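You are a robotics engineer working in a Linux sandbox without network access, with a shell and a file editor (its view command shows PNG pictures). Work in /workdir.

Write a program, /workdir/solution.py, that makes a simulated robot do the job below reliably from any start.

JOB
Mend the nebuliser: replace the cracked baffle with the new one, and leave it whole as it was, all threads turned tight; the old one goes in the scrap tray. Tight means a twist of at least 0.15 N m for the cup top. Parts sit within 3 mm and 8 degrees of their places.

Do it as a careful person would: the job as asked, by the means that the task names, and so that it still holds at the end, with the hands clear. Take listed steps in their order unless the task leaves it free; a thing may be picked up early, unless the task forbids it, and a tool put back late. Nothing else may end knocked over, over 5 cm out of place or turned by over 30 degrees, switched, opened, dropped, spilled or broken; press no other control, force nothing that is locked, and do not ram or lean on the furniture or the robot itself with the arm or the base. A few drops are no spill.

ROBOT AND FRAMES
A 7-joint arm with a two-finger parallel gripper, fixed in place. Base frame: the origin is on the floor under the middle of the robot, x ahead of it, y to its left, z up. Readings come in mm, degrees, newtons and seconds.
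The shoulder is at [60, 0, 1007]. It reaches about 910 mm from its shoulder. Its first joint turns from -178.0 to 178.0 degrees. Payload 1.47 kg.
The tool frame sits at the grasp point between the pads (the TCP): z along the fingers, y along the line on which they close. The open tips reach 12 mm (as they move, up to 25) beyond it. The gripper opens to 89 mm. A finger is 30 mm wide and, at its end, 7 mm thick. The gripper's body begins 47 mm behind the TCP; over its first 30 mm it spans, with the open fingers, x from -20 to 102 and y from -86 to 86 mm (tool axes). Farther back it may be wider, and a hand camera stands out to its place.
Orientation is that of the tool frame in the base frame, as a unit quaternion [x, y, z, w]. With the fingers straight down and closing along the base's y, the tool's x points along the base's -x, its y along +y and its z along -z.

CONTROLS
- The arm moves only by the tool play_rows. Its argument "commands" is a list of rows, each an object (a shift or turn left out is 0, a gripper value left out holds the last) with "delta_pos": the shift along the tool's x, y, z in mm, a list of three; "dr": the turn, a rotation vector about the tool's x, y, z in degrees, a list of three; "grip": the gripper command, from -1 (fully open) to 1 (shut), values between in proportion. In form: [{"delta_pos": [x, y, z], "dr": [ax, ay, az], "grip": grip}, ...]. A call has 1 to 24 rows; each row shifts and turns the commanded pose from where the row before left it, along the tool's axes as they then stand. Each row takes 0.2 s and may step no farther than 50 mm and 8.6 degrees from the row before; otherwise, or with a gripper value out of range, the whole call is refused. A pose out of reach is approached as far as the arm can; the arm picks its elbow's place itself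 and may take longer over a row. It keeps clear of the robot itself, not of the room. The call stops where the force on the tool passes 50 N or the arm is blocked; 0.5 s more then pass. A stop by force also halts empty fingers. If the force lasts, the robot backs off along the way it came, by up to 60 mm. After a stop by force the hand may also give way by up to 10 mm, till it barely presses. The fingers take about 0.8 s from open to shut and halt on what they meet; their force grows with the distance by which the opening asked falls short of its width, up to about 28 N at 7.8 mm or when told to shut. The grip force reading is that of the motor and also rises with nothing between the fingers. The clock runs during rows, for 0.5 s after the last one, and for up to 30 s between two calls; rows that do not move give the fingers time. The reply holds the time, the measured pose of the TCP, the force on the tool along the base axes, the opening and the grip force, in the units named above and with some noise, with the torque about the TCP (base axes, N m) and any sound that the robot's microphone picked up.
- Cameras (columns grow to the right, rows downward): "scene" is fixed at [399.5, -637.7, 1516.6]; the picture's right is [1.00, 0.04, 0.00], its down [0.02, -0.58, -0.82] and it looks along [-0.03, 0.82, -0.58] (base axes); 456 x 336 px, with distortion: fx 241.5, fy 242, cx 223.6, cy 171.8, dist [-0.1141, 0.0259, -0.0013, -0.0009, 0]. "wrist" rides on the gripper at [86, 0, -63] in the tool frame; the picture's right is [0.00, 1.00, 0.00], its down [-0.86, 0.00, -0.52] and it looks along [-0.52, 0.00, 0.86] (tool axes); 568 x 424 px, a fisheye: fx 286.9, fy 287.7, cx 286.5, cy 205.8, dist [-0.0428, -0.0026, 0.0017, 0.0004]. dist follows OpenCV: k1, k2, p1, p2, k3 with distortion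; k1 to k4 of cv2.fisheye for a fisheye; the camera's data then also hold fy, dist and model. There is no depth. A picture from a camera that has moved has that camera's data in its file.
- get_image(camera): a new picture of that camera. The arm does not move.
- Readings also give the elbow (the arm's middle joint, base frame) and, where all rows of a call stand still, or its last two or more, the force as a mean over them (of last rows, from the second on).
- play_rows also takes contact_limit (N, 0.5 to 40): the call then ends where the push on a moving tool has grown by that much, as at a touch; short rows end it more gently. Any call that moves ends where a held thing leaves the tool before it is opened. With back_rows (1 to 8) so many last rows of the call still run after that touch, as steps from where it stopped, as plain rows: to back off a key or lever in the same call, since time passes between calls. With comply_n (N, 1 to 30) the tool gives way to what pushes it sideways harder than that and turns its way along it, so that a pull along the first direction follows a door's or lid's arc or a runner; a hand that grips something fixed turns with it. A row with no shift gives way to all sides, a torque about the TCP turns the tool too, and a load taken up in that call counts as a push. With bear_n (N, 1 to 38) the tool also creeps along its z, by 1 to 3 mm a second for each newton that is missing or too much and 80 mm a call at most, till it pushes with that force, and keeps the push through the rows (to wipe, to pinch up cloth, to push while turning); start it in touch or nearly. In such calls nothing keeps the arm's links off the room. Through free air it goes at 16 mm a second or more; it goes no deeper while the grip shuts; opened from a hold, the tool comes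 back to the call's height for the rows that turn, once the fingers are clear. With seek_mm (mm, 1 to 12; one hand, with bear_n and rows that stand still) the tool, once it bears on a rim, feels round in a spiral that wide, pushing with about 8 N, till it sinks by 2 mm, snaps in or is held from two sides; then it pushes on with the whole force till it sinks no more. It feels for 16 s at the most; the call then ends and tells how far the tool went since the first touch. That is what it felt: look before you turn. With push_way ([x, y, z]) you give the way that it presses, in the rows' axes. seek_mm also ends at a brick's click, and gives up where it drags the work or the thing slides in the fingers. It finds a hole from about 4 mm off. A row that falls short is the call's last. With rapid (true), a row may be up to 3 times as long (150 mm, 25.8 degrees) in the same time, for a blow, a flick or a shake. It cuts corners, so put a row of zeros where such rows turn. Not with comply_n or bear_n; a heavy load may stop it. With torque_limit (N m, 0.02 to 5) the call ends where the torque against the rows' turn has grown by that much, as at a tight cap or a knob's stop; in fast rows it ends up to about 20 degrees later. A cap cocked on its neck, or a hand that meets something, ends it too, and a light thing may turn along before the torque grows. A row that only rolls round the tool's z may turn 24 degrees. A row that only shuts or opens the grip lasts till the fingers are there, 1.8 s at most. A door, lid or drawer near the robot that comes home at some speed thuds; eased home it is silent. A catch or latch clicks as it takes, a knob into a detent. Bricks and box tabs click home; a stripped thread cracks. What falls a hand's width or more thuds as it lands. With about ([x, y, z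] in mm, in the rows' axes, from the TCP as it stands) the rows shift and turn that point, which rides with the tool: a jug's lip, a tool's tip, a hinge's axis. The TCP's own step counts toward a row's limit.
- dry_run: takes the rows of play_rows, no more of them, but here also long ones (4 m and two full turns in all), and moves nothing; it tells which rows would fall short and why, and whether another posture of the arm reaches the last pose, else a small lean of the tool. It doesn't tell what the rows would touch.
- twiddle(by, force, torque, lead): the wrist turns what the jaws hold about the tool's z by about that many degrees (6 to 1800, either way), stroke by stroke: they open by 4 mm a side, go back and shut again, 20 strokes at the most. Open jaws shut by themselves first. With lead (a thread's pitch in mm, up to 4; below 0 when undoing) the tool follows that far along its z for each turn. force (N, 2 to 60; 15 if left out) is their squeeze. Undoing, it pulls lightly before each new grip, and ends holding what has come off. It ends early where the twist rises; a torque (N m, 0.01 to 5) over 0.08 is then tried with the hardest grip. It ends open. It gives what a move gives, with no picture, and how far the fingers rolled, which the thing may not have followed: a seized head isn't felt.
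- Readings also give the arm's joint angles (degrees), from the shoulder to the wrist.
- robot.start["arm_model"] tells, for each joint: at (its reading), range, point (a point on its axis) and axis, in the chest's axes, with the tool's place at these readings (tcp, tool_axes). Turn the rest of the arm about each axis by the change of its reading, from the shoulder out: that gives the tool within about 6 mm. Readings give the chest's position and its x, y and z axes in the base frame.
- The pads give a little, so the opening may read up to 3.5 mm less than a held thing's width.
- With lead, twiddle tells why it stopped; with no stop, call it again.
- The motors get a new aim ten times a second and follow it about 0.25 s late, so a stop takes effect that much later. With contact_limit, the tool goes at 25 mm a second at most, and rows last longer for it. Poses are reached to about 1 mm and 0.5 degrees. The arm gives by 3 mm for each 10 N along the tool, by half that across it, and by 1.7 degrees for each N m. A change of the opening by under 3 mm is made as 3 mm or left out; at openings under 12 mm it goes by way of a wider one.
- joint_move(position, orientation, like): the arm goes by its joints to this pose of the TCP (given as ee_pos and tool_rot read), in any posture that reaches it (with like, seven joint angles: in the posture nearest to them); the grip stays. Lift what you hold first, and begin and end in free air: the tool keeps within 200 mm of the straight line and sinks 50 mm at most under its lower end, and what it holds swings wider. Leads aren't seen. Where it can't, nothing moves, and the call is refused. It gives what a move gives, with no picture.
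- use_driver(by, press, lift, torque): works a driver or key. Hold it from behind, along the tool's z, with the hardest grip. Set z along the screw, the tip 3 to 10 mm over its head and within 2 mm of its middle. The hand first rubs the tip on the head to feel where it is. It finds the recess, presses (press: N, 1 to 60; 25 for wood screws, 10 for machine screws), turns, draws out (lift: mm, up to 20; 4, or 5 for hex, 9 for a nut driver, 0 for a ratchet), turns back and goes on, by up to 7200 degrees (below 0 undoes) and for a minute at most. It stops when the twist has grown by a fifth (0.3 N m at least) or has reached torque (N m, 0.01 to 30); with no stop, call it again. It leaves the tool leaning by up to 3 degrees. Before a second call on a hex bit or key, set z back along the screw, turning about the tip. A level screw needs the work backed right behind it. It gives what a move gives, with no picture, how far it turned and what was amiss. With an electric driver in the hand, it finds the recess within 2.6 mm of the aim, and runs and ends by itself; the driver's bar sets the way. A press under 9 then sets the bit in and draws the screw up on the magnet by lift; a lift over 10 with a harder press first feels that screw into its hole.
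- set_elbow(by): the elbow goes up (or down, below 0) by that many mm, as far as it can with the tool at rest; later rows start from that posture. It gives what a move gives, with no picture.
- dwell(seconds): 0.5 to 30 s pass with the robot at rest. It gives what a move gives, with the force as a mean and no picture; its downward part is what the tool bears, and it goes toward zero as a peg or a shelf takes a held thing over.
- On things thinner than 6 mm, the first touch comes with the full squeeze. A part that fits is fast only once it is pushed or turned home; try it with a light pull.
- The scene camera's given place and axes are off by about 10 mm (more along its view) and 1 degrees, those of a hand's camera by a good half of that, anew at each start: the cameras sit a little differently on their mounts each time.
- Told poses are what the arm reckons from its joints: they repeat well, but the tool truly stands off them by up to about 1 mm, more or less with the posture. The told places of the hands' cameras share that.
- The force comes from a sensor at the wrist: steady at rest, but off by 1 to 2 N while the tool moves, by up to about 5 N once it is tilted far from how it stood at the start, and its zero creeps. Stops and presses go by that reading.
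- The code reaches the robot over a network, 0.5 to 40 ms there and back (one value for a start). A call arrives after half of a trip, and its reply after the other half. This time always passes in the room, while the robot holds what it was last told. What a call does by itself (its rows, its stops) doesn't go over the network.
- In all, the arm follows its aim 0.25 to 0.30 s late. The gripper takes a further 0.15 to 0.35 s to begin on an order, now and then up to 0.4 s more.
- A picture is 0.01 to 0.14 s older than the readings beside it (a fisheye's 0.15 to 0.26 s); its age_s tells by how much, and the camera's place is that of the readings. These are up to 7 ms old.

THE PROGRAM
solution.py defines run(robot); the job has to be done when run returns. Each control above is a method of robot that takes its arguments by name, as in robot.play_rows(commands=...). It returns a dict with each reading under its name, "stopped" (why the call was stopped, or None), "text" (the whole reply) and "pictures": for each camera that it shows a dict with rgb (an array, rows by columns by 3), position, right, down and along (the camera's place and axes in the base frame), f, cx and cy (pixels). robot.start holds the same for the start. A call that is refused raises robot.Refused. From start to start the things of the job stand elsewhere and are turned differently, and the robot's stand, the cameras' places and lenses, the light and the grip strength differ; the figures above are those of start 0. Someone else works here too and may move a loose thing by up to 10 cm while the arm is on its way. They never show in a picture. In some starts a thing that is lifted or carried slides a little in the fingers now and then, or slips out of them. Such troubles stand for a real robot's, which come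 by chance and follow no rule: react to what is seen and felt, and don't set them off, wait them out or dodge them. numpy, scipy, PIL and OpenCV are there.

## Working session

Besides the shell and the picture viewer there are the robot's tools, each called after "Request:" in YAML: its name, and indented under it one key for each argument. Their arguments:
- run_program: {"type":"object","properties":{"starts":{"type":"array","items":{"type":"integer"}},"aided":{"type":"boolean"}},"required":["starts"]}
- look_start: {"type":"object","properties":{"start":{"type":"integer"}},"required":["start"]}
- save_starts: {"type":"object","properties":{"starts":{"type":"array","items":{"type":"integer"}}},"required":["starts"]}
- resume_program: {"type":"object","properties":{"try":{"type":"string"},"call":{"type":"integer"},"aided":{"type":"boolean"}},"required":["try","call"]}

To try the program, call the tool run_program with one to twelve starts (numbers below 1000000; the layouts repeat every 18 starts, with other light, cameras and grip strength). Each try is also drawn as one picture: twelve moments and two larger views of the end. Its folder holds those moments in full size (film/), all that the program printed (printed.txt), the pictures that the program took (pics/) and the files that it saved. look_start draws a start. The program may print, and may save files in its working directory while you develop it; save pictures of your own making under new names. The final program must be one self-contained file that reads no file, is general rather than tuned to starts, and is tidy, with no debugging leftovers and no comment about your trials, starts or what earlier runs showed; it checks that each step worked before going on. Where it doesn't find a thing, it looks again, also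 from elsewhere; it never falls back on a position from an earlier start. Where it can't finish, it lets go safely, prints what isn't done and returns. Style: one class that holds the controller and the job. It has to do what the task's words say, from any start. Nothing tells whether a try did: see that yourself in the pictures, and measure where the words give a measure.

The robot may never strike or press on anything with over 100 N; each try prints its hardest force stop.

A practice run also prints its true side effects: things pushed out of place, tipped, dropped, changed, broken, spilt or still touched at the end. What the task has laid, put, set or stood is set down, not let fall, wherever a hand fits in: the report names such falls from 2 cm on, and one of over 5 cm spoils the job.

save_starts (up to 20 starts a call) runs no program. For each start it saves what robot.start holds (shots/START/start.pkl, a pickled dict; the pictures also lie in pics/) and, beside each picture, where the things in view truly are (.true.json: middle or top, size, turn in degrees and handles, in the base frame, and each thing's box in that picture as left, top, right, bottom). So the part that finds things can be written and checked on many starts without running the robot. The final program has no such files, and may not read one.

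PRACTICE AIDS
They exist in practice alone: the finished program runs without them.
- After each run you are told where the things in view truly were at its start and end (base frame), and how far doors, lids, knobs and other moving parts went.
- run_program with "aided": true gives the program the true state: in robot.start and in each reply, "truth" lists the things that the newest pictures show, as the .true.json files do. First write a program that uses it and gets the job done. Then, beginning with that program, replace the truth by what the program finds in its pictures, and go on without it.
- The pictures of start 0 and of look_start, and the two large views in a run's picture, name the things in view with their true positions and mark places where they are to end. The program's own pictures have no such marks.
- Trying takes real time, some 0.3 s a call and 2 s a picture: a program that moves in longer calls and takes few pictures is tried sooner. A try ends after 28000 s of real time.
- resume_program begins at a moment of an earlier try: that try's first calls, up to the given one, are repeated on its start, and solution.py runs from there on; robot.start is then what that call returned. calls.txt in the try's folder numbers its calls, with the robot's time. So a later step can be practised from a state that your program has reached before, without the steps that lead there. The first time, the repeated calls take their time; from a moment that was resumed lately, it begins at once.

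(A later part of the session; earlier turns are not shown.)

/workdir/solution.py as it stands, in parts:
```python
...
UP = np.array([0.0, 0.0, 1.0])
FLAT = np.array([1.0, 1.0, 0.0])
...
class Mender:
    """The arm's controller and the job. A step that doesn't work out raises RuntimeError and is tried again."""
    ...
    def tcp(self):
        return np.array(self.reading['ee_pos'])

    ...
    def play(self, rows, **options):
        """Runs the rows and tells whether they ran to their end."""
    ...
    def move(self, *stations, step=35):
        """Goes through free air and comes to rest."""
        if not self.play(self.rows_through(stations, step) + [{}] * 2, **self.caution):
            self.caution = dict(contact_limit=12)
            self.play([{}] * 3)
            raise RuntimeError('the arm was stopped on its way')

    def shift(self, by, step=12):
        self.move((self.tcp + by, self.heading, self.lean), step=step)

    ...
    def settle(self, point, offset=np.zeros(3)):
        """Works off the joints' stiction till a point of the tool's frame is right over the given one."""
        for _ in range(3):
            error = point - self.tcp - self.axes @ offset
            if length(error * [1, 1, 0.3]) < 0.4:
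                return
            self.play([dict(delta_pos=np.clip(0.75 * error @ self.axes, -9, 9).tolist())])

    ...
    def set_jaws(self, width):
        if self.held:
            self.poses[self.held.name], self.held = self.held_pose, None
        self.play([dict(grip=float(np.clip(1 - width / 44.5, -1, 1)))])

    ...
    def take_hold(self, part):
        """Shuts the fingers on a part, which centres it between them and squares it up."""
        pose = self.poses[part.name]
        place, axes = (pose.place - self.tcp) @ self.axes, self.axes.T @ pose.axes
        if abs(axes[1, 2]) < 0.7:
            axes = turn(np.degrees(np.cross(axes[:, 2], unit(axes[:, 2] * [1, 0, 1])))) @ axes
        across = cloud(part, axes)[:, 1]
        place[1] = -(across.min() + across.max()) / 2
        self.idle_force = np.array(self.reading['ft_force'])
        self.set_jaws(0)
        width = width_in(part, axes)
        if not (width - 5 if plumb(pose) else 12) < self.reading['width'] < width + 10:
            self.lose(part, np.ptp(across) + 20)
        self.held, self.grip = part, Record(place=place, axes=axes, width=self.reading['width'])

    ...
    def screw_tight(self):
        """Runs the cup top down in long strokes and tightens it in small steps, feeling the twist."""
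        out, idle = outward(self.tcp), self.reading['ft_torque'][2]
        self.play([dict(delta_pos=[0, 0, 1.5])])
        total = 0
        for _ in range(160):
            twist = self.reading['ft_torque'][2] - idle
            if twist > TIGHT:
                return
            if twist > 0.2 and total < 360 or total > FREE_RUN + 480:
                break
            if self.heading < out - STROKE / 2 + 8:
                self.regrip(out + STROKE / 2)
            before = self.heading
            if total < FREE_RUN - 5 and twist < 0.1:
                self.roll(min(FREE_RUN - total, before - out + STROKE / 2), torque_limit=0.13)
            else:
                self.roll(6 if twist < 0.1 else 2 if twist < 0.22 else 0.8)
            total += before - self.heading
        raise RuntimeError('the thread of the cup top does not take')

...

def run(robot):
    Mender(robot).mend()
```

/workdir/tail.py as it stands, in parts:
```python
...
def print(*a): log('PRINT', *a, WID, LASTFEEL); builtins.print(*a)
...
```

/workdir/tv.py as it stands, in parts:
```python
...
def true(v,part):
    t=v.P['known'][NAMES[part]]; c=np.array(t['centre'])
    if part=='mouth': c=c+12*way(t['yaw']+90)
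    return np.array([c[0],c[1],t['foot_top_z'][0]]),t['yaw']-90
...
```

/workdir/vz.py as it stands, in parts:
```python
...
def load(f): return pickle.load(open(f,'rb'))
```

Request:
run_program:
  starts: [120,121,122,123,124,125,126,127,128,129,130,131]

```text
start 120: the program ran to its end; ended at 460 s after 270 calls; force stops 0; side effects: none; picture: runs/033_start120/film.png
truly, at the start (base frame, mm): loan nebuliser middle [481.0, 35.0, 797.0], turned -88.0 degrees; new baffle middle [512.0, 300.0, 764.0], turned -175.0 degrees; cup top middle [482.0, 0.0, 868.0], turned -88.0 degrees; mouthpiece middle [469.0, 0.0, 898.0], turned -88.0 degrees; scrap tray inside top [515.0, -214.0, 744.0], turned -119.0 degrees; scrap tray middle [515.0, -214.0, 755.0], turned -119.0 degrees
truly, at the end (base frame, mm): loan nebuliser middle [480.0, 34.0, 797.0], turned -89.0 degrees; cup top middle [481.0, -1.0, 868.0], turned 84.0 degrees; mouthpiece middle [468.0, -1.0, 898.0], turned -89.0 degrees; cracked baffle middle [515.0, -211.0, 764.0], turned -116.0 degrees; scrap tray inside top [515.0, -214.0, 744.0], turned -119.0 degrees; scrap tray middle [515.0, -214.0, 755.0], turned -119.0 degrees; white spares tray middle [492.0, 287.0, 744.0], turned -98.0 degrees
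The nebuliser is mended.

start 121: the program ran to its end; ended at 450 s after 266 calls; force stops 0; side effects: none; picture: runs/033_start121/film.png
truly, at the start (base frame, mm): loan nebuliser middle [492.0, 59.0, 797.0], turned -73.0 degrees; new baffle middle [563.0, 311.0, 764.0], turned -20.0 degrees; cup top middle [503.0, 25.0, 868.0], turned -73.0 degrees; mouthpiece middle [491.0, 22.0, 898.0], turned -73.0 degrees; scrap tray inside top [562.0, -172.0, 744.0], turned -65.0 degrees
truly, at the end (base frame, mm): loan nebuliser middle [492.0, 58.0, 797.0], turned -73.0 degrees; cup top middle [502.0, 25.0, 868.0], turned 117.0 degrees; mouthpiece middle [491.0, 21.0, 898.0], turned -70.0 degrees; cracked baffle middle [558.0, -172.0, 764.0], turned -109.0 degrees; scrap tray inside top [562.0, -172.0, 744.0], turned -65.0 degrees; scrap tray middle [562.0, -172.0, 755.0], turned -65.0 degrees; nebuliser leaflet middle [762.0, 58.0, 873.0], turned -90.0 degrees
The nebuliser is mended.

start 122: the program ran to its end; ended at 434 s after 266 calls; force stops 0; side effects: none; picture: runs/033_start122/film.png
truly, at the start (base frame, mm): loan nebuliser middle [535.0, -23.0, 797.0], turned -99.0 degrees; new baffle middle [504.0, 166.0, 764.0], turned -91.0 degrees; cup top middle [529.0, -58.0, 868.0], turned -99.0 degrees; mouthpiece middle [517.0, -56.0, 898.0], turned -99.0 degrees; scrap tray inside top [539.0, -252.0, 744.0], turned -113.0 degrees; scrap tray middle [539.0, -252.0, 755.0], turned -113.0 degrees
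truly, at the end (base frame, mm): loan nebuliser middle [535.0, -24.0, 797.0], turned -100.0 degrees; cup top middle [529.0, -58.0, 868.0], turned 79.0 degrees; mouthpiece middle [517.0, -57.0, 898.0], turned -98.0 degrees; cracked baffle middle [537.0, -253.0, 764.0], turned -118.0 degrees; scrap tray inside top [539.0, -252.0, 744.0], turned -113.0 degrees; white spares tray middle [504.0, 166.0, 744.0], turned -91.0 degrees; scrap tray middle [539.0, -252.0, 755.0], turned -113.0 degrees; nebuliser leaflet middle [778.0, -38.0, 873.0], turned -95.0 degrees
The nebuliser is mended.

start 123: the program ran to its end; ended at 456 s after 270 calls; force stops 0; side effects: none; picture: runs/033_start123/film.png
truly, at the start (base frame, mm): loan nebuliser middle [539.0, -50.0, 797.0], turned -104.0 degrees; new baffle middle [538.0, 202.0, 764.0], turned -17.0 degrees; cup top middle [531.0, -84.0, 868.0], turned -104.0 degrees; mouthpiece middle [519.0, -81.0, 898.0], turned -104.0 degrees; scrap tray inside top [562.0, -300.0, 744.0], turned -99.0 degrees
truly, at the end (base frame, mm): loan nebuliser middle [539.0, -50.0, 797.0], turned -104.0 degrees; cup top middle [530.0, -84.0, 868.0], turned 125.0 degrees; mouthpiece middle [518.0, -81.0, 898.0], turned -102.0 degrees; cracked baffle middle [562.0, -300.0, 764.0], turned -121.0 degrees; scrap tray inside top [562.0, -300.0, 744.0], turned -99.0 degrees; scrap tray middle [562.0, -300.0, 755.0], turned -99.0 degrees; white spares tray middle [568.0, 165.0, 744.0], turned -91.0 degrees; nebuliser leaflet middle [770.0, -141.0, 873.0], turned -90.0 degrees
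The nebuliser is mended.

start 124: the program ran to its end; ended at 455 s after 276 calls; force stops 0; side effects: none; picture: runs/033_start124/film.png
truly, at the start (base frame, mm): loan nebuliser middle [614.0, -132.0, 797.0], turned -80.0 degrees; new baffle middle [684.0, 109.0, 764.0], turned 1.0 degrees; cup top middle [620.0, -166.0, 868.0], turned -80.0 degrees; mouthpiece middle [608.0, -168.0, 898.0], turned -80.0 degrees; scrap tray inside top [665.0, -356.0, 744.0], turned -81.0 degrees
truly, at the end (base frame, mm): loan nebuliser middle [613.0, -133.0, 797.0], turned -81.0 degrees; cup top middle [618.0, -168.0, 868.0], turned 89.0 degrees; mouthpiece middle [606.0, -170.0, 898.0], turned -79.0 degrees; cracked baffle middle [661.0, -355.0, 764.0], turned -122.0 degrees; scrap tray inside top [665.0, -356.0, 744.0], turned -81.0 degrees; scrap tray middle [665.0, -356.0, 755.0], turned -81.0 degrees; white spares tray middle [681.0, 76.0, 744.0], turned -67.0 degrees
The nebuliser is mended.

start 125: the program ran to its end; ended at 445 s after 271 calls; force stops 0; side effects: none; picture: runs/033_start125/film.png
truly, at the start (base frame, mm): loan nebuliser middle [660.0, 51.0, 797.0], turned -83.0 degrees; new baffle middle [595.0, 258.0, 764.0], turned -173.0 degrees; cup top middle [664.0, 17.0, 868.0], turned -83.0 degrees; mouthpiece middle [652.0, 15.0, 898.0], turned -83.0 degrees; scrap tray inside top [609.0, -222.0, 744.0], turned -80.0 degrees; green t-shirt middle [547.0, -463.0, 792.0], its own corners (two of the hem, then the upper outer ends) [[657.0, -438.0, 795.0], [654.0, -514.0, 789.0], [575.0, -530.0, 791.0], [578.0, -401.0, 792.0]], the middle of its top edge [659.0, -461.0, 791.0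], 28% lying open; folded green t-shirt middle [566.0, -460.0, 771.0], turned -89.0 degrees; scrap tray middle [609.0, -222.0, 755.0], turned -80.0 degrees; folded green t-shirt middle [565.0, -468.0, 750.0], turned -91.0 degrees
truly, at the end (base frame, mm): loan nebuliser middle [659.0, 51.0, 797.0], turned -84.0 degrees; cup top middle [663.0, 16.0, 868.0], turned 146.0 degrees; mouthpiece middle [651.0, 15.0, 898.0], turned -82.0 degrees; cracked baffle middle [607.0, -222.0, 764.0], turned -112.0 degrees; scrap tray inside top [609.0, -222.0, 744.0], turned -80.0 degrees; scrap tray middle [609.0, -222.0, 755.0], turned -80.0 degrees; nebuliser leaflet middle [868.0, 32.0, 873.0], turned -91.0 degrees; white spares tray middle [613.0, 246.0, 744.0], turned -57.0 degrees
The nebuliser is mended.

start 126: the program ran to its end; ended at 511 s after 298 calls; force stops 0; side effects: none; picture: runs/033_start126/film.png
truly, at the start (base frame, mm): loan nebuliser middle [608.0, -31.0, 797.0], turned -73.0 degrees; new baffle middle [686.0, 165.0, 764.0], turned -97.0 degrees; cup top middle [619.0, -65.0, 868.0], turned -73.0 degrees; mouthpiece middle [607.0, -68.0, 898.0], turned -73.0 degrees; scrap tray inside top [738.0, -240.0, 744.0], turned -107.0 degrees
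truly, at the end (base frame, mm): loan nebuliser middle [608.0, -32.0, 797.0], turned -73.0 degrees; cup top middle [618.0, -65.0, 868.0], turned 176.0 degrees; mouthpiece middle [607.0, -69.0, 898.0], turned -70.0 degrees; cracked baffle middle [728.0, -240.0, 764.0], turned -111.0 degrees; scrap tray inside top [738.0, -240.0, 744.0], turned -107.0 degrees; white spares tray middle [686.0, 165.0, 744.0], turned -97.0 degrees; scrap tray middle [738.0, -240.0, 755.0], turned -107.0 degrees
Trouble: the mouthpiece does not go in.
The nebuliser is mended.

start 127: the program ran to its end; ended at 503 s after 297 calls; force stops 1, the hardest at 53 N; side effects: none; picture: runs/033_start127/film.png
truly, at the start (base frame, mm): loan nebuliser middle [608.0, 26.0, 797.0], turned -71.0 degrees; new baffle middle [638.0, 274.0, 764.0], turned 97.0 degrees; cup top middle [619.0, -7.0, 868.0], turned -71.0 degrees; mouthpiece middle [608.0, -11.0, 898.0], turned -71.0 degrees; scrap tray inside top [621.0, -222.0, 744.0], turned -73.0 degrees
truly, at the end (base frame, mm): loan nebuliser middle [609.0, 26.0, 797.0], turned -71.0 degrees; cup top middle [621.0, -7.0, 868.0], turned 94.0 degrees; mouthpiece middle [609.0, -11.0, 899.0], turned -70.0 degrees; cracked baffle middle [617.0, -221.0, 764.0], turned -110.0 degrees; scrap tray inside top [621.0, -222.0, 744.0], turned -73.0 degrees; scrap tray middle [621.0, -222.0, 755.0], turned -73.0 degrees; white spares tray middle [635.0, 230.0, 744.0], turned -91.0 degrees; nebuliser leaflet middle [854.0, 78.0, 873.0], turned -100.0 degrees
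The nebuliser is mended.

start 128: the program ran to its end; ended at 459 s after 275 calls; force stops 0; side effects: none; picture: runs/033_start128/film.png
truly, at the start (base frame, mm): loan nebuliser middle [414.0, -106.0, 797.0], turned -93.0 degrees; new baffle middle [485.0, 113.0, 764.0], turned -84.0 degrees; cup top middle [413.0, -141.0, 868.0], turned -93.0 degrees; mouthpiece middle [400.0, -140.0, 898.0], turned -93.0 degrees; scrap tray inside top [552.0, -327.0, 744.0], turned -77.0 degrees; white spares tray middle [485.0, 113.0, 744.0], turned -84.0 degrees
truly, at the end (base frame, mm): loan nebuliser middle [414.0, -106.0, 797.0], turned -93.0 degrees; cup top middle [412.0, -141.0, 868.0], turned 86.0 degrees; mouthpiece middle [400.0, -141.0, 898.0], turned -91.0 degrees; cracked baffle middle [551.0, -325.0, 764.0], turned -124.0 degrees; scrap tray inside top [552.0, -327.0, 744.0], turned -77.0 degrees; white spares tray middle [485.0, 113.0, 744.0], turned -84.0 degrees
The nebuliser is mended.

start 129: the program ran to its end; ended at 449 s after 268 calls; force stops 1, the hardest at 50 N; side effects: none; picture: runs/033_start129/film.png
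truly, at the start (base frame, mm): loan nebuliser middle [695.0, 22.0, 797.0], turned -103.0 degrees; new baffle middle [694.0, 281.0, 764.0], turned -98.0 degrees; cup top middle [688.0, -12.0, 868.0], turned -103.0 degrees; mouthpiece middle [676.0, -9.0, 898.0], turned -103.0 degrees; scrap tray inside top [717.0, -186.0, 744.0], turned -88.0 degrees
truly, at the end (base frame, mm): loan nebuliser middle [695.0, 22.0, 797.0], turned -104.0 degrees; cup top middle [687.0, -12.0, 868.0], turned 85.0 degrees; mouthpiece middle [675.0, -9.0, 898.0], turned -101.0 degrees; cracked baffle middle [714.0, -184.0, 764.0], turned -106.0 degrees; scrap tray inside top [717.0, -186.0, 744.0], turned -88.0 degrees; scrap tray middle [717.0, -186.0, 755.0], turned -88.0 degrees; white spares tray middle [694.0, 281.0, 744.0], turned -98.0 degrees
The nebuliser is mended.

start 130: the program ran to its end; ended at 458 s after 270 calls; force stops 1, the hardest at 50 N; side effects: none; picture: runs/033_start130/film.png
truly, at the start (base frame, mm): loan nebuliser middle [507.0, 30.0, 797.0], turned -78.0 degrees; new baffle middle [561.0, 261.0, 764.0], turned 92.0 degrees; cup top middle [514.0, -4.0, 868.0], turned -78.0 degrees; mouthpiece middle [502.0, -7.0, 898.0], turned -78.0 degrees; scrap tray inside top [569.0, -210.0, 744.0], turned -119.0 degrees; white spares tray middle [543.0, 218.0, 744.0], turned -103.0 degrees
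truly, at the end (base frame, mm): loan nebuliser middle [508.0, 29.0, 797.0], turned -79.0 degrees; cup top middle [515.0, -5.0, 868.0], turned 64.0 degrees; mouthpiece middle [503.0, -8.0, 899.0], turned -77.0 degrees; cracked baffle middle [569.0, -208.0, 764.0], turned -125.0 degrees; scrap tray inside top [569.0, -210.0, 744.0], turned -119.0 degrees; scrap tray middle [569.0, -210.0, 755.0], turned -119.0 degrees; white spares tray middle [543.0, 219.0, 744.0], turned -103.0 degrees
The nebuliser is mended.

start 131: the program ran to its end; ended at 433 s after 259 calls; force stops 0; side effects: none; picture: runs/033_start131/film.png
truly, at the start (base frame, mm): loan nebuliser middle [689.0, 77.0, 797.0], turned -75.0 degrees; new baffle middle [595.0, 318.0, 764.0], turned 20.0 degrees; cup top middle [698.0, 43.0, 868.0], turned -75.0 degrees; mouthpiece middle [687.0, 40.0, 898.0], turned -75.0 degrees; scrap tray inside top [668.0, -164.0, 744.0], turned -81.0 degrees
truly, at the end (base frame, mm): loan nebuliser middle [689.0, 76.0, 797.0], turned -75.0 degrees; cup top middle [698.0, 42.0, 868.0], turned 154.0 degrees; mouthpiece middle [686.0, 39.0, 898.0], turned -74.0 degrees; cracked baffle middle [669.0, -165.0, 764.0], turned -104.0 degrees; scrap tray inside top [668.0, -164.0, 744.0], turned -81.0 degrees; scrap tray middle [668.0, -164.0, 755.0], turned -81.0 degrees; nebuliser leaflet middle [903.0, 55.0, 873.0], turned -90.0 degrees; white spares tray middle [626.0, 330.0, 744.0], turned -74.0 degrees
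The nebuliser is mended.
```

```bash
cd /workdir && ls runs/033_start127 && tail -22 runs/033_start127/calls.txt | cut -c1-330; echo; tail -22 runs/033_start130/calls.txt | cut -c1-330; cat runs/033_start127/printed.txt
```

```text
calls.txt
film
film.png
pics
printed.txt
solution.py
276 464.1 s play_rows
277 467.1 s play_rows
278 468.9 s play_rows
279 470.8 s play_rows
280 473.7 s play_rows
281 473.7 s get_image
282 476.7 s play_rows
283 478.2 s play_rows
284 480.8 s play_rows
285 482.8 s play_rows
286 484.7 s play_rows
287 486.7 s play_rows
288 487.9 s play_rows
289 489.5 s play_rows
290 491.2 s play_rows
291 493.7 s play_rows
292 493.7 s get_image
293 497.1 s play_rows
294 497.1 s get_image
295 500.0 s play_rows
296 500.1 s get_image
297 502.8 s play_rows

249 418.9 s play_rows
250 421.9 s play_rows
251 423.5 s play_rows
252 425.4 s play_rows
253 428.3 s play_rows
254 428.3 s get_image
255 431.3 s play_rows
256 432.9 s play_rows
257 435.6 s play_rows
258 437.6 s play_rows
259 439.6 s play_rows
260 441.6 s play_rows
261 442.9 s play_rows
262 444.5 s play_rows
263 446.2 s play_rows
264 448.7 s play_rows
265 448.7 s get_image
266 452.4 s play_rows
267 452.4 s get_image
268 455.3 s play_rows
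269 455.3 s get_image
270 458.1 s play_rows
The nebuliser is mended.
```

View /workdir/runs/033_start127/film.png

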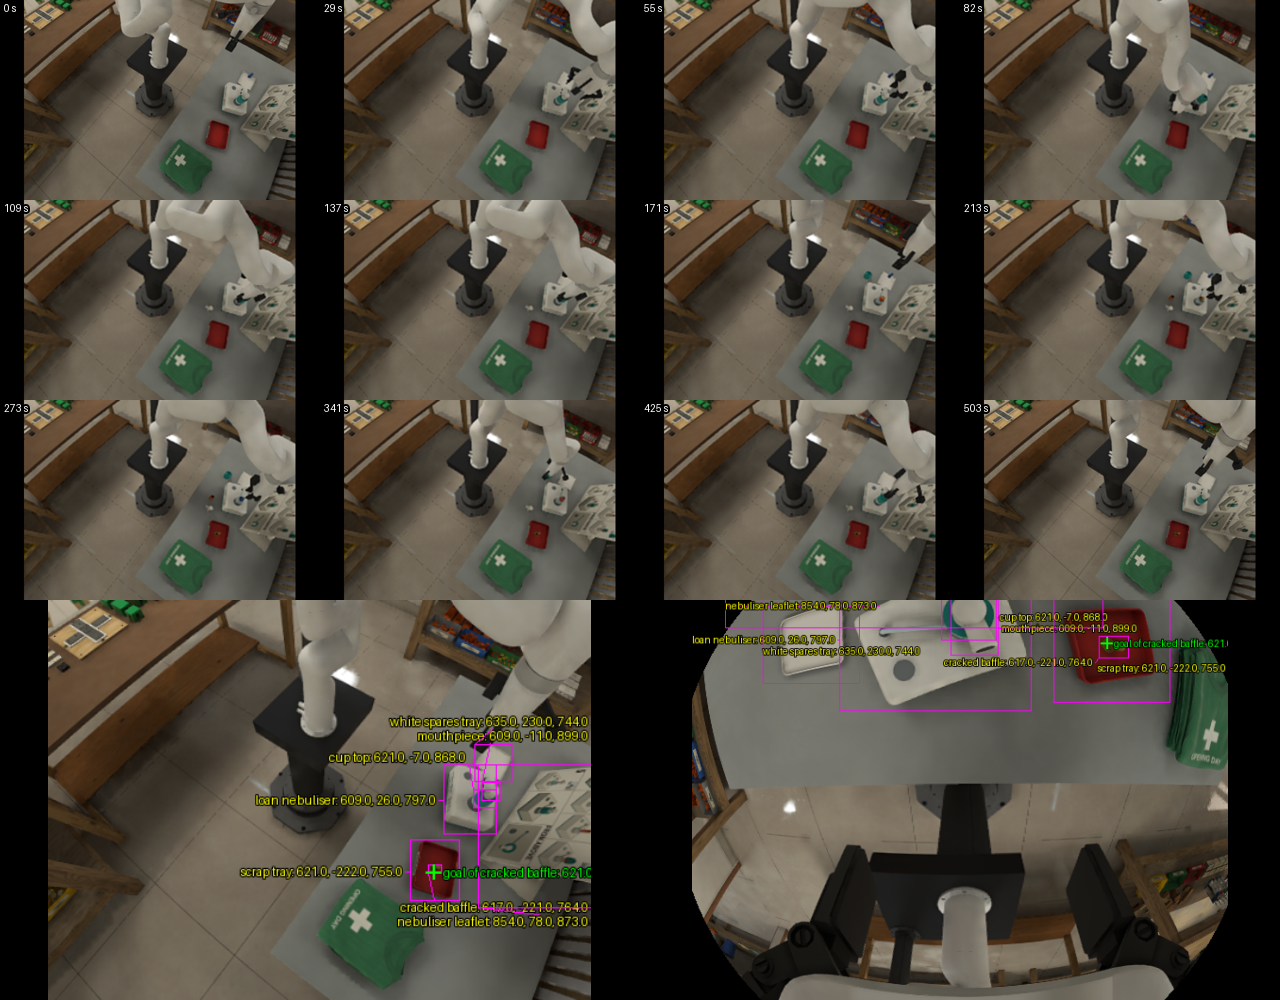

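```bash
cd /workdir && cp solution.py final33.py && cat > probe33.py <<'EOF'


def run(robot):
    m = Mender(robot)
    print('REPLY:', robot.start['text'][:700].replace('\n', ' | '))
    def truth():
        r = robot.get_image(camera='wrist')
        return {t['name']: (t.get('middle'), t.get('turn')) for t in r['truth'] if t['name'] in ('mouthpiece', 'cup top', 'loan nebuliser')}
    m.shift(25 * UP)
    m.set_jaws(89)
    m.shift(30 * UP)
    t = truth(); print(t)
    cup = np.array(t['cup top'][0]) * FLAT + 740 * UP
    h = m.heading
    m.set_jaws(50)
    m.move((cup + 168 * UP, h, 0), step=8)
    m.settle(cup + 168 * UP)
    f0 = np.array(m.reading['ft_force'])
    m.set_jaws(0)
    for i in range(9):
        m.play([dict(delta_pos=[0, 0, -0.6]), {}, {}])
        f = m.reading['ft_force'][2] - f0[2]
        print('pull', round(m.tcp[2], 1), round(f, 1))
        if f < -6: break
    print(truth())
    m.set_jaws(70)
    m.move((cup + 136 * UP, h, 0), step=5)
    m.settle(cup + 136 * UP)
    t0 = m.reading['ft_torque'][2]
    m.set_jaws(0)
    out = []
    for i in range(14):
        m.play([dict(dr=[0, 0, -0.7]), {}, {}])
        out.append(round(m.reading['ft_torque'][2] - t0, 2))
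    print('undo twist', out)
    print(truth())
EOF
python3 - <<'EOF'
s=open('/workdir/final33.py').read()
s=s[:s.index('\n\ndef run(robot):')]+open('/workdir/probe33.py').read()
open('/workdir/solution.py','w').write(s)
EOF
python3 -c "
import json,glob
f=sorted(glob.glob('/workdir/shots/*/pics/*.true.json'))[0]
print(str(json.load(open(f)))[:400])"
```

```text
{'time_s': 0.0, 'things': [{'name': 'loan nebuliser', 'centre': [608.0, -31.0, 797.0], 'size': [180.0, 130.0, 114.0], 'yaw': -73.0, 'tilt': 0, 'foot_top_z': [740.0, 854.0], 'box': [262, 219, 315, 271]}, {'name': 'new baffle', 'centre': [686.0, 165.0, 764.0], 'size': [24.0, 24.0, 40.0], 'yaw': -97.0, 'tilt': 0, 'foot_top_z': [744.0, 784.0], 'box': [293, 206, 299, 216]}, {'name': 'cup top', 'centre'
```

```bash
cd /workdir && cat tail.py | head -50; sed -i "s/(t.get('middle'), t.get('turn'))/(t['centre'], t['yaw'], t['foot_top_z'])/" probe33.py && python3 - <<'EOF'
s=open('/workdir/final33.py').read()
s=s[:s.index('\n\ndef run(robot):')]+open('/workdir/probe33.py').read()
open('/workdir/solution.py','w').write(s)
EOF
```

```text
# ---- development logging
import builtins, pickle, functools, traceback, time as _time
LOG = open('log.txt', 'w'); PICS = []; TRUTH = {}; DEPTH = [0]; COUNT = [0]; NOW = [0]
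np.set_printoptions(precision=1, suppress=True, linewidth=200)
def log(*a): builtins.print('%4d %5.0f' % (COUNT[0], NOW[0]), ' ' * DEPTH[0], *a, file=LOG, flush=True)
WID = [0]; LASTFEEL = [0]
def print(*a): log('PRINT', *a, WID, LASTFEEL); builtins.print(*a)
class Budget(BaseException): pass
class Spy:
    def __init__(s, r): s.r = r; s.start = r.start; s.Refused = r.Refused; s.m = None
    def __getattr__(s, name):
        def f(**k):
            COUNT[0] += 1
            if COUNT[0] > BUDGET: raise Budget()
            r = getattr(s.r, name)(**k)
            for x in r.get('truth') or []:
                o = TRUTH.get(x['name'])
                if o and 'centre' in x and 'shirt' not in x['name'] and (x['name'] not in [p.name for p in (MOUTHPIECE, CUP_TOP, GUARD, OLD_BAFFLE, NEW_BAFFLE)] or abs(x['tilt'] - o['tilt']) > 8) and length(np.subtract(o['centre'], x['centre'])) > 2.5: log('MOVED', x['name'], o['centre'], x['centre'], x['yaw'], x['tilt'])
                TRUTH[x['name']] = x
            if name == 'get_image':
                P = dict(r['pictures']['wrist']); m = s.m
                P.update(png=cv2.imencode('.jpg', P.pop('rgb'), [1, 97, cv2.IMWRITE_JPEG_SAMPLING_FACTOR, cv2.IMWRITE_JPEG_SAMPLING_FACTOR_444])[1], known=dict(TRUTH), ee=m.tcp, R=m.axes, tag=str(COUNT[0]), grey=m.grey, mount=m.mount); PICS.append(P)
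            else:
                NOW[0] = r['time']
                x = [l[:150] for l in r['text'].split('\n') if not l.startswith(('mean force', 'chest', 'elbow', 'truth', 'pictures', 'time:', 'ee_pos', 'tool_rot', 'ft_force:', 'ft_torque:', 'width', 'grip_force', 'joint')) and 'as much as was asked' not in l and 'stops so far' not in l]
                if x: log('#', np.array(r['ee_pos']), r['width'], x)
                if k.get('commands', [{}])[0].get('grip') == 1 and r['width'] > 1: WID[0] = r['width']
                if k.get('contact_limit') == 6: LASTFEEL[:] = r['ee_pos'], r['ft_force'], r['ft_torque']
                if 'bear_n' in k: log('bear', k['bear_n'], np.array(r['ee_pos']), r['ft_force'])
            return r
        return f
def brief(v):
    if isinstance(v, Record): return getattr(v, 'name', None) or getattr(v, 'colour', None) or 'at %s m=%.2f' % (v.place, getattr(v, 'match', -1)) if not hasattr(v, 'rgb') else 'view'
    if isinstance(v, (list, tuple)): return '[' + ','.join(brief(x) for x in v[:3]) + ']'
    if isinstance(v, dict) or callable(v) or np.size(v) > 12: return '.'
    return '%.1f' % v if isinstance(v, float) else str(v)
def err(part, pose):
    t = TRUTH.get(part.name)
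    if not t: return ''
    c = np.vstack(part.pieces); c = pose.place + pose.axes @ ((c.min(0) + c.max(0)) / 2)
    return 'err %s tilt %d/%.0f' % (c - t['centre'], t['tilt'], np.degrees(np.arccos(np.clip(pose.axes[2, 2], -1, 1)))) + (' yaw %.0f' % wrap(bearing(pose.axes[:, 0]) + 90 - t['yaw']) if part is MOUTHPIECE else '')
def cuperr(m):
    t = TRUTH.get('loan nebuliser')
    return 'cup %s front %.1f ' % (m.cup, m.front) + ('err %s %.1f' % (m.cup - (t['centre'] + 36 * way(t['yaw']) - 57 * UP), wrap(m.front + 90 - t['yaw'])) if t and m.cup is not None else '')
EXTRA = dict(spout_heading=lambda m, v: cuperr(m) + ' true %.1f' % wrap(TRUTH['mouthpiece']['yaw'] - TRUTH['loan nebuliser']['yaw']) if TRUTH else '', spot=lambda m, p: brief(m.poses[p.name]) + ' ' + err(p, m.poses[p.name]) + ' last %.2f' % LAST[0], sight_on_cup=lambda m, p: '%.2f ' % LAST[0] + brief(m.poses[p.name]) + err(p, m.poses[p.name]),
    examine=lambda m, p, x: '%.2f ' % LAST[0] + err(p, m.poses[p.name]),
    follow_grip=lambda m, v: '%s m=%.2f %s' % (m.grip.place, LAST[0], err(m.held, m.held_pose)), take_hold=lambda m, p: '%s %s' % (m.grip.place, m.grip.width),
    fit_mount=lambda m, *a: '%.2f %s %s' % (LAST[0], m.mount, cuperr(m)), find_nebuliser=lambda m, *a: '%.2f ' % LAST[0] + cuperr(m), aim_at_cup=lambda m, *a: cuperr(m), sight_trays=lambda m, v: '%s %s' % (brief(m.poses.get('scrap tray')), brief(m.poses.get('new baffle'))),
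```

Request:
resume_program:
  try: "033_start127"
  call: 288
  aided: true

```text
start 127: the program ran to its end; ended at 531 s after 35 calls; force stops 1, the hardest at 53 N; side effects: nb top is still touched; picture: runs/034_start127/film.png
truly, at the start (base frame, mm): loan nebuliser middle [608.0, 26.0, 797.0], turned -71.0 degrees; new baffle middle [638.0, 274.0, 764.0], turned 97.0 degrees; cup top middle [619.0, -7.0, 868.0], turned -71.0 degrees; mouthpiece middle [608.0, -11.0, 898.0], turned -71.0 degrees; scrap tray inside top [621.0, -222.0, 744.0], turned -73.0 degrees
truly, at the end (base frame, mm): loan nebuliser middle [609.0, 26.0, 797.0], turned -71.0 degrees; cup top middle [621.0, -7.0, 868.0], turned 102.0 degrees; mouthpiece middle [610.0, -13.0, 899.0], turned -62.0 degrees; cracked baffle middle [617.0, -221.0, 764.0], turned -110.0 degrees; scrap tray inside top [621.0, -222.0, 744.0], turned -73.0 degrees; nebuliser leaflet middle [854.0, 78.0, 873.0], turned -100.0 degrees; scrap tray middle [621.0, -222.0, 755.0], turned -73.0 degrees; white spares tray middle [635.0, 230.0, 744.0], turned -91.0 degrees
REPLY: time: 487.9 | ee_pos: [624.6, -5.5, 937.4] | tool_rot: [0.986, 0.166, -0.012, 0.004] | ft_force: [-0.6, -0.4, 0.5] | mean force: [-1.71, -0.41, 25.52] | ft_torque: [0.07, 0.0, -0.02] | width: 0.0 | grip_force: 21.9 | joint angles: [-11.2, 20.9, 12.8, 95.0, -5.6, 66.0, -15.8] | elbow: [212.1, -18.0, 1262.9] | joints allow a turn about the tool's z of: [200.0, -190.0] | chest position: [0.0, -0.1, 1006.9] | chest axes: [[1.0, 0.0, 0.0], [0.0, 1.0, 0.0], [0.0, 0.0, 1.0]] | heard: snap | stops so far: 1, the hardest at 53 N | stopped in row 4: the force on the tool passed its limit at 53 N (the readings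 are from after the stop); the commanded pose is now the measured one
{'loan nebuliser': ([609.0, 26.0, 797.0], -71.0, [740.0, 854.0]), 'cup top': ([621.0, -7.0, 868.0], 94.0, [845.0, 891.0]), 'mouthpiece': ([609.0, -11.0, 899.0], -70.0, [879.0, 918.0])}
pull 908.4 0.0
pull 908.4 -2.4
pull 908.4 -2.8
pull 908.4 -5.4
pull 908.4 -8.2
{'loan nebuliser': ([609.0, 26.0, 797.0], -71.0, [740.0, 854.0]), 'cup top': ([621.0, -7.0, 868.0], 94.0, [845.0, 891.0]), 'mouthpiece': ([609.0, -11.0, 899.0], -70.0, [879.0, 918.0])}
undo twist [-0.24, -0.23, -0.2, -0.26, -0.24, -0.25, -0.26, -0.25, -0.25, -0.23, -0.27, -0.24, -0.25, -0.23]
{'loan nebuliser': ([609.0, 26.0, 797.0], -71.0, [740.0, 854.0]), 'cup top': ([621.0, -7.0, 868.0], 102.0, [845.0, 891.0]), 'mouthpiece': ([610.0, -13.0, 899.0], -62.0, [879.0, 918.0])}
```

```bash
cd /workdir && cp final33.py solution.py && md5sum solution.py
```

```text
701fa615eb94a2f8ca8fa9e61c0ebe69  solution.py
```

Request:
run_program:
  starts: [132,133,134,135,136,137,138,139,140,141,142,143]

```text
start 132: the program ran to its end; ended at 569 s after 321 calls; force stops 0; side effects: none; picture: runs/035_start132/film.png
truly, at the start (base frame, mm): loan nebuliser middle [444.0, -62.0, 797.0], turned -122.0 degrees; new baffle middle [538.0, 184.0, 764.0], turned -32.0 degrees; cup top middle [425.0, -92.0, 868.0], turned -122.0 degrees; mouthpiece middle [415.0, -85.0, 898.0], turned -122.0 degrees; scrap tray inside top [495.0, -310.0, 744.0], turned -118.0 degrees; scrap tray middle [495.0, -310.0, 755.0], turned -118.0 degrees
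truly, at the end (base frame, mm): loan nebuliser middle [443.0, -62.0, 797.0], turned -122.0 degrees; cup top middle [425.0, -92.0, 868.0], turned 47.0 degrees; mouthpiece middle [414.0, -86.0, 898.0], turned -119.0 degrees; cracked baffle middle [495.0, -309.0, 764.0], turned -127.0 degrees; scrap tray inside top [495.0, -310.0, 744.0], turned -118.0 degrees; scrap tray middle [495.0, -310.0, 755.0], turned -118.0 degrees
The nebuliser is mended.

start 133: the program ran to its end; ended at 431 s after 267 calls; force stops 0; side effects: none; picture: runs/035_start133/film.png
truly, at the start (base frame, mm): loan nebuliser middle [564.0, -87.0, 797.0], turned -68.0 degrees; new baffle middle [550.0, 167.0, 764.0], turned -23.0 degrees; cup top middle [577.0, -119.0, 868.0], turned -68.0 degrees; mouthpiece middle [566.0, -124.0, 898.0], turned -68.0 degrees; scrap tray inside top [558.0, -331.0, 744.0], turned -103.0 degrees; white spares tray middle [582.0, 173.0, 744.0], turned -59.0 degrees
truly, at the end (base frame, mm): loan nebuliser middle [564.0, -87.0, 797.0], turned -68.0 degrees; cup top middle [577.0, -119.0, 868.0], turned 81.0 degrees; mouthpiece middle [566.0, -124.0, 898.0], turned -65.0 degrees; cracked baffle middle [557.0, -329.0, 764.0], turned -108.0 degrees; scrap tray inside top [558.0, -331.0, 744.0], turned -103.0 degrees; scrap tray middle [558.0, -331.0, 755.0], turned -103.0 degrees; white spares tray middle [582.0, 173.0, 744.0], turned -59.0 degrees; nebuliser leaflet middle [826.0, -169.0, 873.0], turned -85.0 degrees
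The nebuliser is mended.

start 134: the program ran to its end; ended at 440 s after 267 calls; force stops 0; side effects: none; picture: runs/035_start134/film.png
truly, at the start (base frame, mm): loan nebuliser middle [527.0, -55.0, 797.0], turned -100.0 degrees; new baffle middle [611.0, 155.0, 764.0], turned 134.0 degrees; cup top middle [521.0, -90.0, 868.0], turned -100.0 degrees; mouthpiece middle [509.0, -87.0, 898.0], turned -100.0 degrees; scrap tray inside top [607.0, -301.0, 744.0], turned -67.0 degrees; white spares tray middle [637.0, 144.0, 744.0], turned -92.0 degrees
truly, at the end (base frame, mm): loan nebuliser middle [527.0, -56.0, 797.0], turned -100.0 degrees; cup top middle [520.0, -90.0, 868.0], turned 119.0 degrees; mouthpiece middle [508.0, -88.0, 898.0], turned -99.0 degrees; cracked baffle middle [607.0, -300.0, 764.0], turned -120.0 degrees; scrap tray inside top [607.0, -301.0, 744.0], turned -67.0 degrees; scrap tray middle [607.0, -301.0, 755.0], turned -67.0 degrees; white spares tray middle [637.0, 144.0, 744.0], turned -92.0 degrees
The nebuliser is mended.

start 135: the program ran to its end; ended at 470 s after 280 calls; force stops 0; side effects: none; picture: runs/035_start135/film.png
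truly, at the start (base frame, mm): loan nebuliser middle [459.0, 67.0, 797.0], turned -107.0 degrees; new baffle middle [510.0, 365.0, 764.0], turned -25.0 degrees; cup top middle [448.0, 34.0, 868.0], turned -107.0 degrees; mouthpiece middle [437.0, 37.0, 898.0], turned -107.0 degrees; scrap tray inside top [536.0, -173.0, 744.0], turned -79.0 degrees; white spares tray middle [538.0, 333.0, 744.0], turned -96.0 degrees
truly, at the end (base frame, mm): loan nebuliser middle [458.0, 67.0, 797.0], turned -108.0 degrees; cup top middle [448.0, 33.0, 868.0], turned 61.0 degrees; mouthpiece middle [436.0, 37.0, 898.0], turned -106.0 degrees; cracked baffle middle [534.0, -172.0, 764.0], turned -111.0 degrees; scrap tray inside top [536.0, -173.0, 744.0], turned -79.0 degrees; scrap tray middle [536.0, -173.0, 755.0], turned -79.0 degrees
The nebuliser is mended.

start 136: the program ran to its end; ended at 438 s after 267 calls; force stops 0; side effects: none; picture: runs/035_start136/film.png
truly, at the start (base frame, mm): loan nebuliser middle [600.0, -74.0, 797.0], turned -103.0 degrees; new baffle middle [544.0, 207.0, 764.0], turned -170.0 degrees; cup top middle [592.0, -108.0, 868.0], turned -103.0 degrees; mouthpiece middle [581.0, -106.0, 898.0], turned -103.0 degrees; scrap tray inside top [599.0, -286.0, 744.0], turned -98.0 degrees
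truly, at the end (base frame, mm): loan nebuliser middle [600.0, -74.0, 797.0], turned -103.0 degrees; cup top middle [592.0, -108.0, 868.0], turned 105.0 degrees; mouthpiece middle [580.0, -106.0, 898.0], turned -101.0 degrees; cracked baffle middle [597.0, -283.0, 764.0], turned -118.0 degrees; scrap tray inside top [599.0, -286.0, 744.0], turned -98.0 degrees; scrap tray middle [599.0, -286.0, 755.0], turned -98.0 degrees; nebuliser leaflet middle [841.0, -63.0, 873.0], turned -87.0 degrees; white spares tray middle [566.0, 194.0, 744.0], turned -106.0 degrees
The nebuliser is mended.

start 137: the program ran to its end; ended at 462 s after 282 calls; force stops 0; side effects: none; picture: runs/035_start137/film.png
truly, at the start (base frame, mm): loan nebuliser middle [558.0, 8.0, 797.0], turned -107.0 degrees; new baffle middle [504.0, 255.0, 764.0], turned 93.0 degrees; cup top middle [548.0, -25.0, 868.0], turned -107.0 degrees; mouthpiece middle [536.0, -22.0, 898.0], turned -107.0 degrees; scrap tray inside top [569.0, -212.0, 744.0], turned -81.0 degrees
truly, at the end (base frame, mm): loan nebuliser middle [558.0, 8.0, 797.0], turned -107.0 degrees; cup top middle [548.0, -25.0, 868.0], turned 103.0 degrees; mouthpiece middle [536.0, -22.0, 898.0], turned -105.0 degrees; cracked baffle middle [567.0, -210.0, 764.0], turned -113.0 degrees; scrap tray inside top [569.0, -212.0, 744.0], turned -81.0 degrees; scrap tray middle [569.0, -212.0, 755.0], turned -81.0 degrees; white spares tray middle [532.0, 220.0, 744.0], turned -93.0 degrees; nebuliser leaflet middle [774.0, 10.0, 873.0], turned -93.0 degrees
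The nebuliser is mended.

start 138: the program ran to its end; ended at 446 s after 266 calls; force stops 0; side effects: none; picture: runs/035_start138/film.png
truly, at the start (base frame, mm): loan nebuliser middle [481.0, 35.0, 797.0], turned -88.0 degrees; new baffle middle [512.0, 300.0, 764.0], turned -175.0 degrees; cup top middle [482.0, 0.0, 868.0], turned -88.0 degrees; mouthpiece middle [469.0, 0.0, 898.0], turned -88.0 degrees; scrap tray inside top [515.0, -214.0, 744.0], turned -119.0 degrees; scrap tray middle [515.0, -214.0, 755.0], turned -119.0 degrees; nebuliser leaflet middle [747.0, 90.0, 873.0], turned -90.0 degrees; white spares tray middle [492.0, 287.0, 744.0], turned -98.0 degrees
truly, at the end (base frame, mm): loan nebuliser middle [483.0, 32.0, 797.0], turned -90.0 degrees; cup top middle [483.0, -3.0, 868.0], turned 80.0 degrees; mouthpiece middle [471.0, -3.0, 898.0], turned -88.0 degrees; cracked baffle middle [512.0, -213.0, 764.0], turned -116.0 degrees; scrap tray inside top [515.0, -214.0, 744.0], turned -119.0 degrees; scrap tray middle [515.0, -214.0, 755.0], turned -119.0 degrees; white spares tray middle [492.0, 287.0, 744.0], turned -98.0 degrees
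The nebuliser is mended.

start 139: the program ran to its end; ended at 455 s after 280 calls; force stops 0; side effects: none; picture: runs/035_start139/film.png
truly, at the start (base frame, mm): loan nebuliser middle [492.0, 59.0, 797.0], turned -73.0 degrees; new baffle middle [563.0, 311.0, 764.0], turned -20.0 degrees; cup top middle [503.0, 25.0, 868.0], turned -73.0 degrees; mouthpiece middle [491.0, 22.0, 898.0], turned -73.0 degrees; scrap tray inside top [562.0, -172.0, 744.0], turned -65.0 degrees; nebuliser leaflet middle [762.0, 58.0, 873.0], turned -90.0 degrees; white spares tray middle [553.0, 316.0, 744.0], turned -92.0 degrees; scrap tray middle [562.0, -172.0, 755.0], turned -65.0 degrees
truly, at the end (base frame, mm): loan nebuliser middle [492.0, 58.0, 797.0], turned -73.0 degrees; cup top middle [502.0, 25.0, 868.0], turned 117.0 degrees; mouthpiece middle [491.0, 21.0, 898.0], turned -71.0 degrees; cracked baffle middle [561.0, -171.0, 764.0], turned -109.0 degrees; scrap tray inside top [562.0, -172.0, 744.0], turned -65.0 degrees; scrap tray middle [562.0, -172.0, 755.0], turned -65.0 degrees; nebuliser leaflet middle [762.0, 58.0, 873.0], turned -90.0 degrees
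The nebuliser is mended.

start 140: the program ran to its end; ended at 460 s after 267 calls; force stops 0; side effects: none; picture: runs/035_start140/film.png
truly, at the start (base frame, mm): loan nebuliser middle [535.0, -23.0, 797.0], turned -99.0 degrees; new baffle middle [504.0, 166.0, 764.0], turned -91.0 degrees; cup top middle [529.0, -58.0, 868.0], turned -99.0 degrees; mouthpiece middle [517.0, -56.0, 898.0], turned -99.0 degrees; scrap tray inside top [539.0, -252.0, 744.0], turned -113.0 degrees; white spares tray middle [504.0, 166.0, 744.0], turned -91.0 degrees
truly, at the end (base frame, mm): loan nebuliser middle [534.0, -25.0, 797.0], turned -101.0 degrees; cup top middle [528.0, -59.0, 868.0], turned 20.0 degrees; mouthpiece middle [515.0, -58.0, 898.0], turned -97.0 degrees; cracked baffle middle [537.0, -250.0, 764.0], turned -118.0 degrees; scrap tray inside top [539.0, -252.0, 744.0], turned -113.0 degrees; white spares tray middle [504.0, 166.0, 744.0], turned -91.0 degrees; scrap tray middle [539.0, -252.0, 755.0], turned -113.0 degrees; nebuliser leaflet middle [778.0, -38.0, 873.0], turned -95.0 degrees
The nebuliser is mended.

start 141: the program ran to its end; ended at 464 s after 279 calls; force stops 0; side effects: none; picture: runs/035_start141/film.png
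truly, at the start (base frame, mm): loan nebuliser middle [539.0, -50.0, 797.0], turned -104.0 degrees; new baffle middle [538.0, 202.0, 764.0], turned -17.0 degrees; cup top middle [531.0, -84.0, 868.0], turned -104.0 degrees; mouthpiece middle [519.0, -81.0, 898.0], turned -104.0 degrees; scrap tray inside top [562.0, -300.0, 744.0], turned -99.0 degrees; scrap tray middle [562.0, -300.0, 755.0], turned -99.0 degrees
truly, at the end (base frame, mm): loan nebuliser middle [539.0, -50.0, 797.0], turned -104.0 degrees; cup top middle [531.0, -84.0, 868.0], turned 76.0 degrees; mouthpiece middle [519.0, -81.0, 898.0], turned -104.0 degrees; cracked baffle middle [562.0, -297.0, 764.0], turned -120.0 degrees; scrap tray inside top [562.0, -300.0, 744.0], turned -99.0 degrees; scrap tray middle [562.0, -300.0, 755.0], turned -99.0 degrees; white spares tray middle [568.0, 165.0, 744.0], turned -91.0 degrees; nebuliser leaflet middle [770.0, -141.0, 873.0], turned -90.0 degrees
The nebuliser is mended.

start 142: the program ran to its end; ended at 447 s after 278 calls; force stops 0; side effects: none; picture: runs/035_start142/film.png
truly, at the start (base frame, mm): loan nebuliser middle [614.0, -132.0, 797.0], turned -80.0 degrees; new baffle middle [684.0, 109.0, 764.0], turned 1.0 degrees; cup top middle [620.0, -166.0, 868.0], turned -80.0 degrees; mouthpiece middle [608.0, -168.0, 898.0], turned -80.0 degrees; scrap tray inside top [665.0, -356.0, 744.0], turned -81.0 degrees
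truly, at the end (base frame, mm): loan nebuliser middle [615.0, -132.0, 797.0], turned -81.0 degrees; cup top middle [620.0, -167.0, 868.0], turned 153.0 degrees; mouthpiece middle [608.0, -169.0, 898.0], turned -80.0 degrees; cracked baffle middle [657.0, -348.0, 764.0], turned -121.0 degrees; scrap tray inside top [665.0, -356.0, 744.0], turned -81.0 degrees; scrap tray middle [665.0, -356.0, 755.0], turned -81.0 degrees; white spares tray middle [681.0, 76.0, 744.0], turned -67.0 degrees
The nebuliser is mended.

start 143: the program ran to its end; ended at 449 s after 273 calls; force stops 0; side effects: none; picture: runs/035_start143/film.png
truly, at the start (base frame, mm): loan nebuliser middle [660.0, 51.0, 797.0], turned -83.0 degrees; new baffle middle [595.0, 258.0, 764.0], turned -173.0 degrees; cup top middle [664.0, 17.0, 868.0], turned -83.0 degrees; mouthpiece middle [652.0, 15.0, 898.0], turned -83.0 degrees; scrap tray inside top [609.0, -222.0, 744.0], turned -80.0 degrees; scrap tray middle [609.0, -222.0, 755.0], turned -80.0 degrees
truly, at the end (base frame, mm): loan nebuliser middle [660.0, 51.0, 797.0], turned -83.0 degrees; cup top middle [664.0, 16.0, 868.0], turned 133.0 degrees; mouthpiece middle [652.0, 15.0, 898.0], turned -82.0 degrees; cracked baffle middle [607.0, -221.0, 764.0], turned -112.0 degrees; scrap tray inside top [609.0, -222.0, 744.0], turned -80.0 degrees; nebuliser leaflet middle [868.0, 32.0, 873.0], turned -91.0 degrees; scrap tray middle [609.0, -222.0, 755.0], turned -80.0 degrees; white spares tray middle [613.0, 246.0, 744.0], turned -57.0 degrees
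The nebuliser is mended.
```

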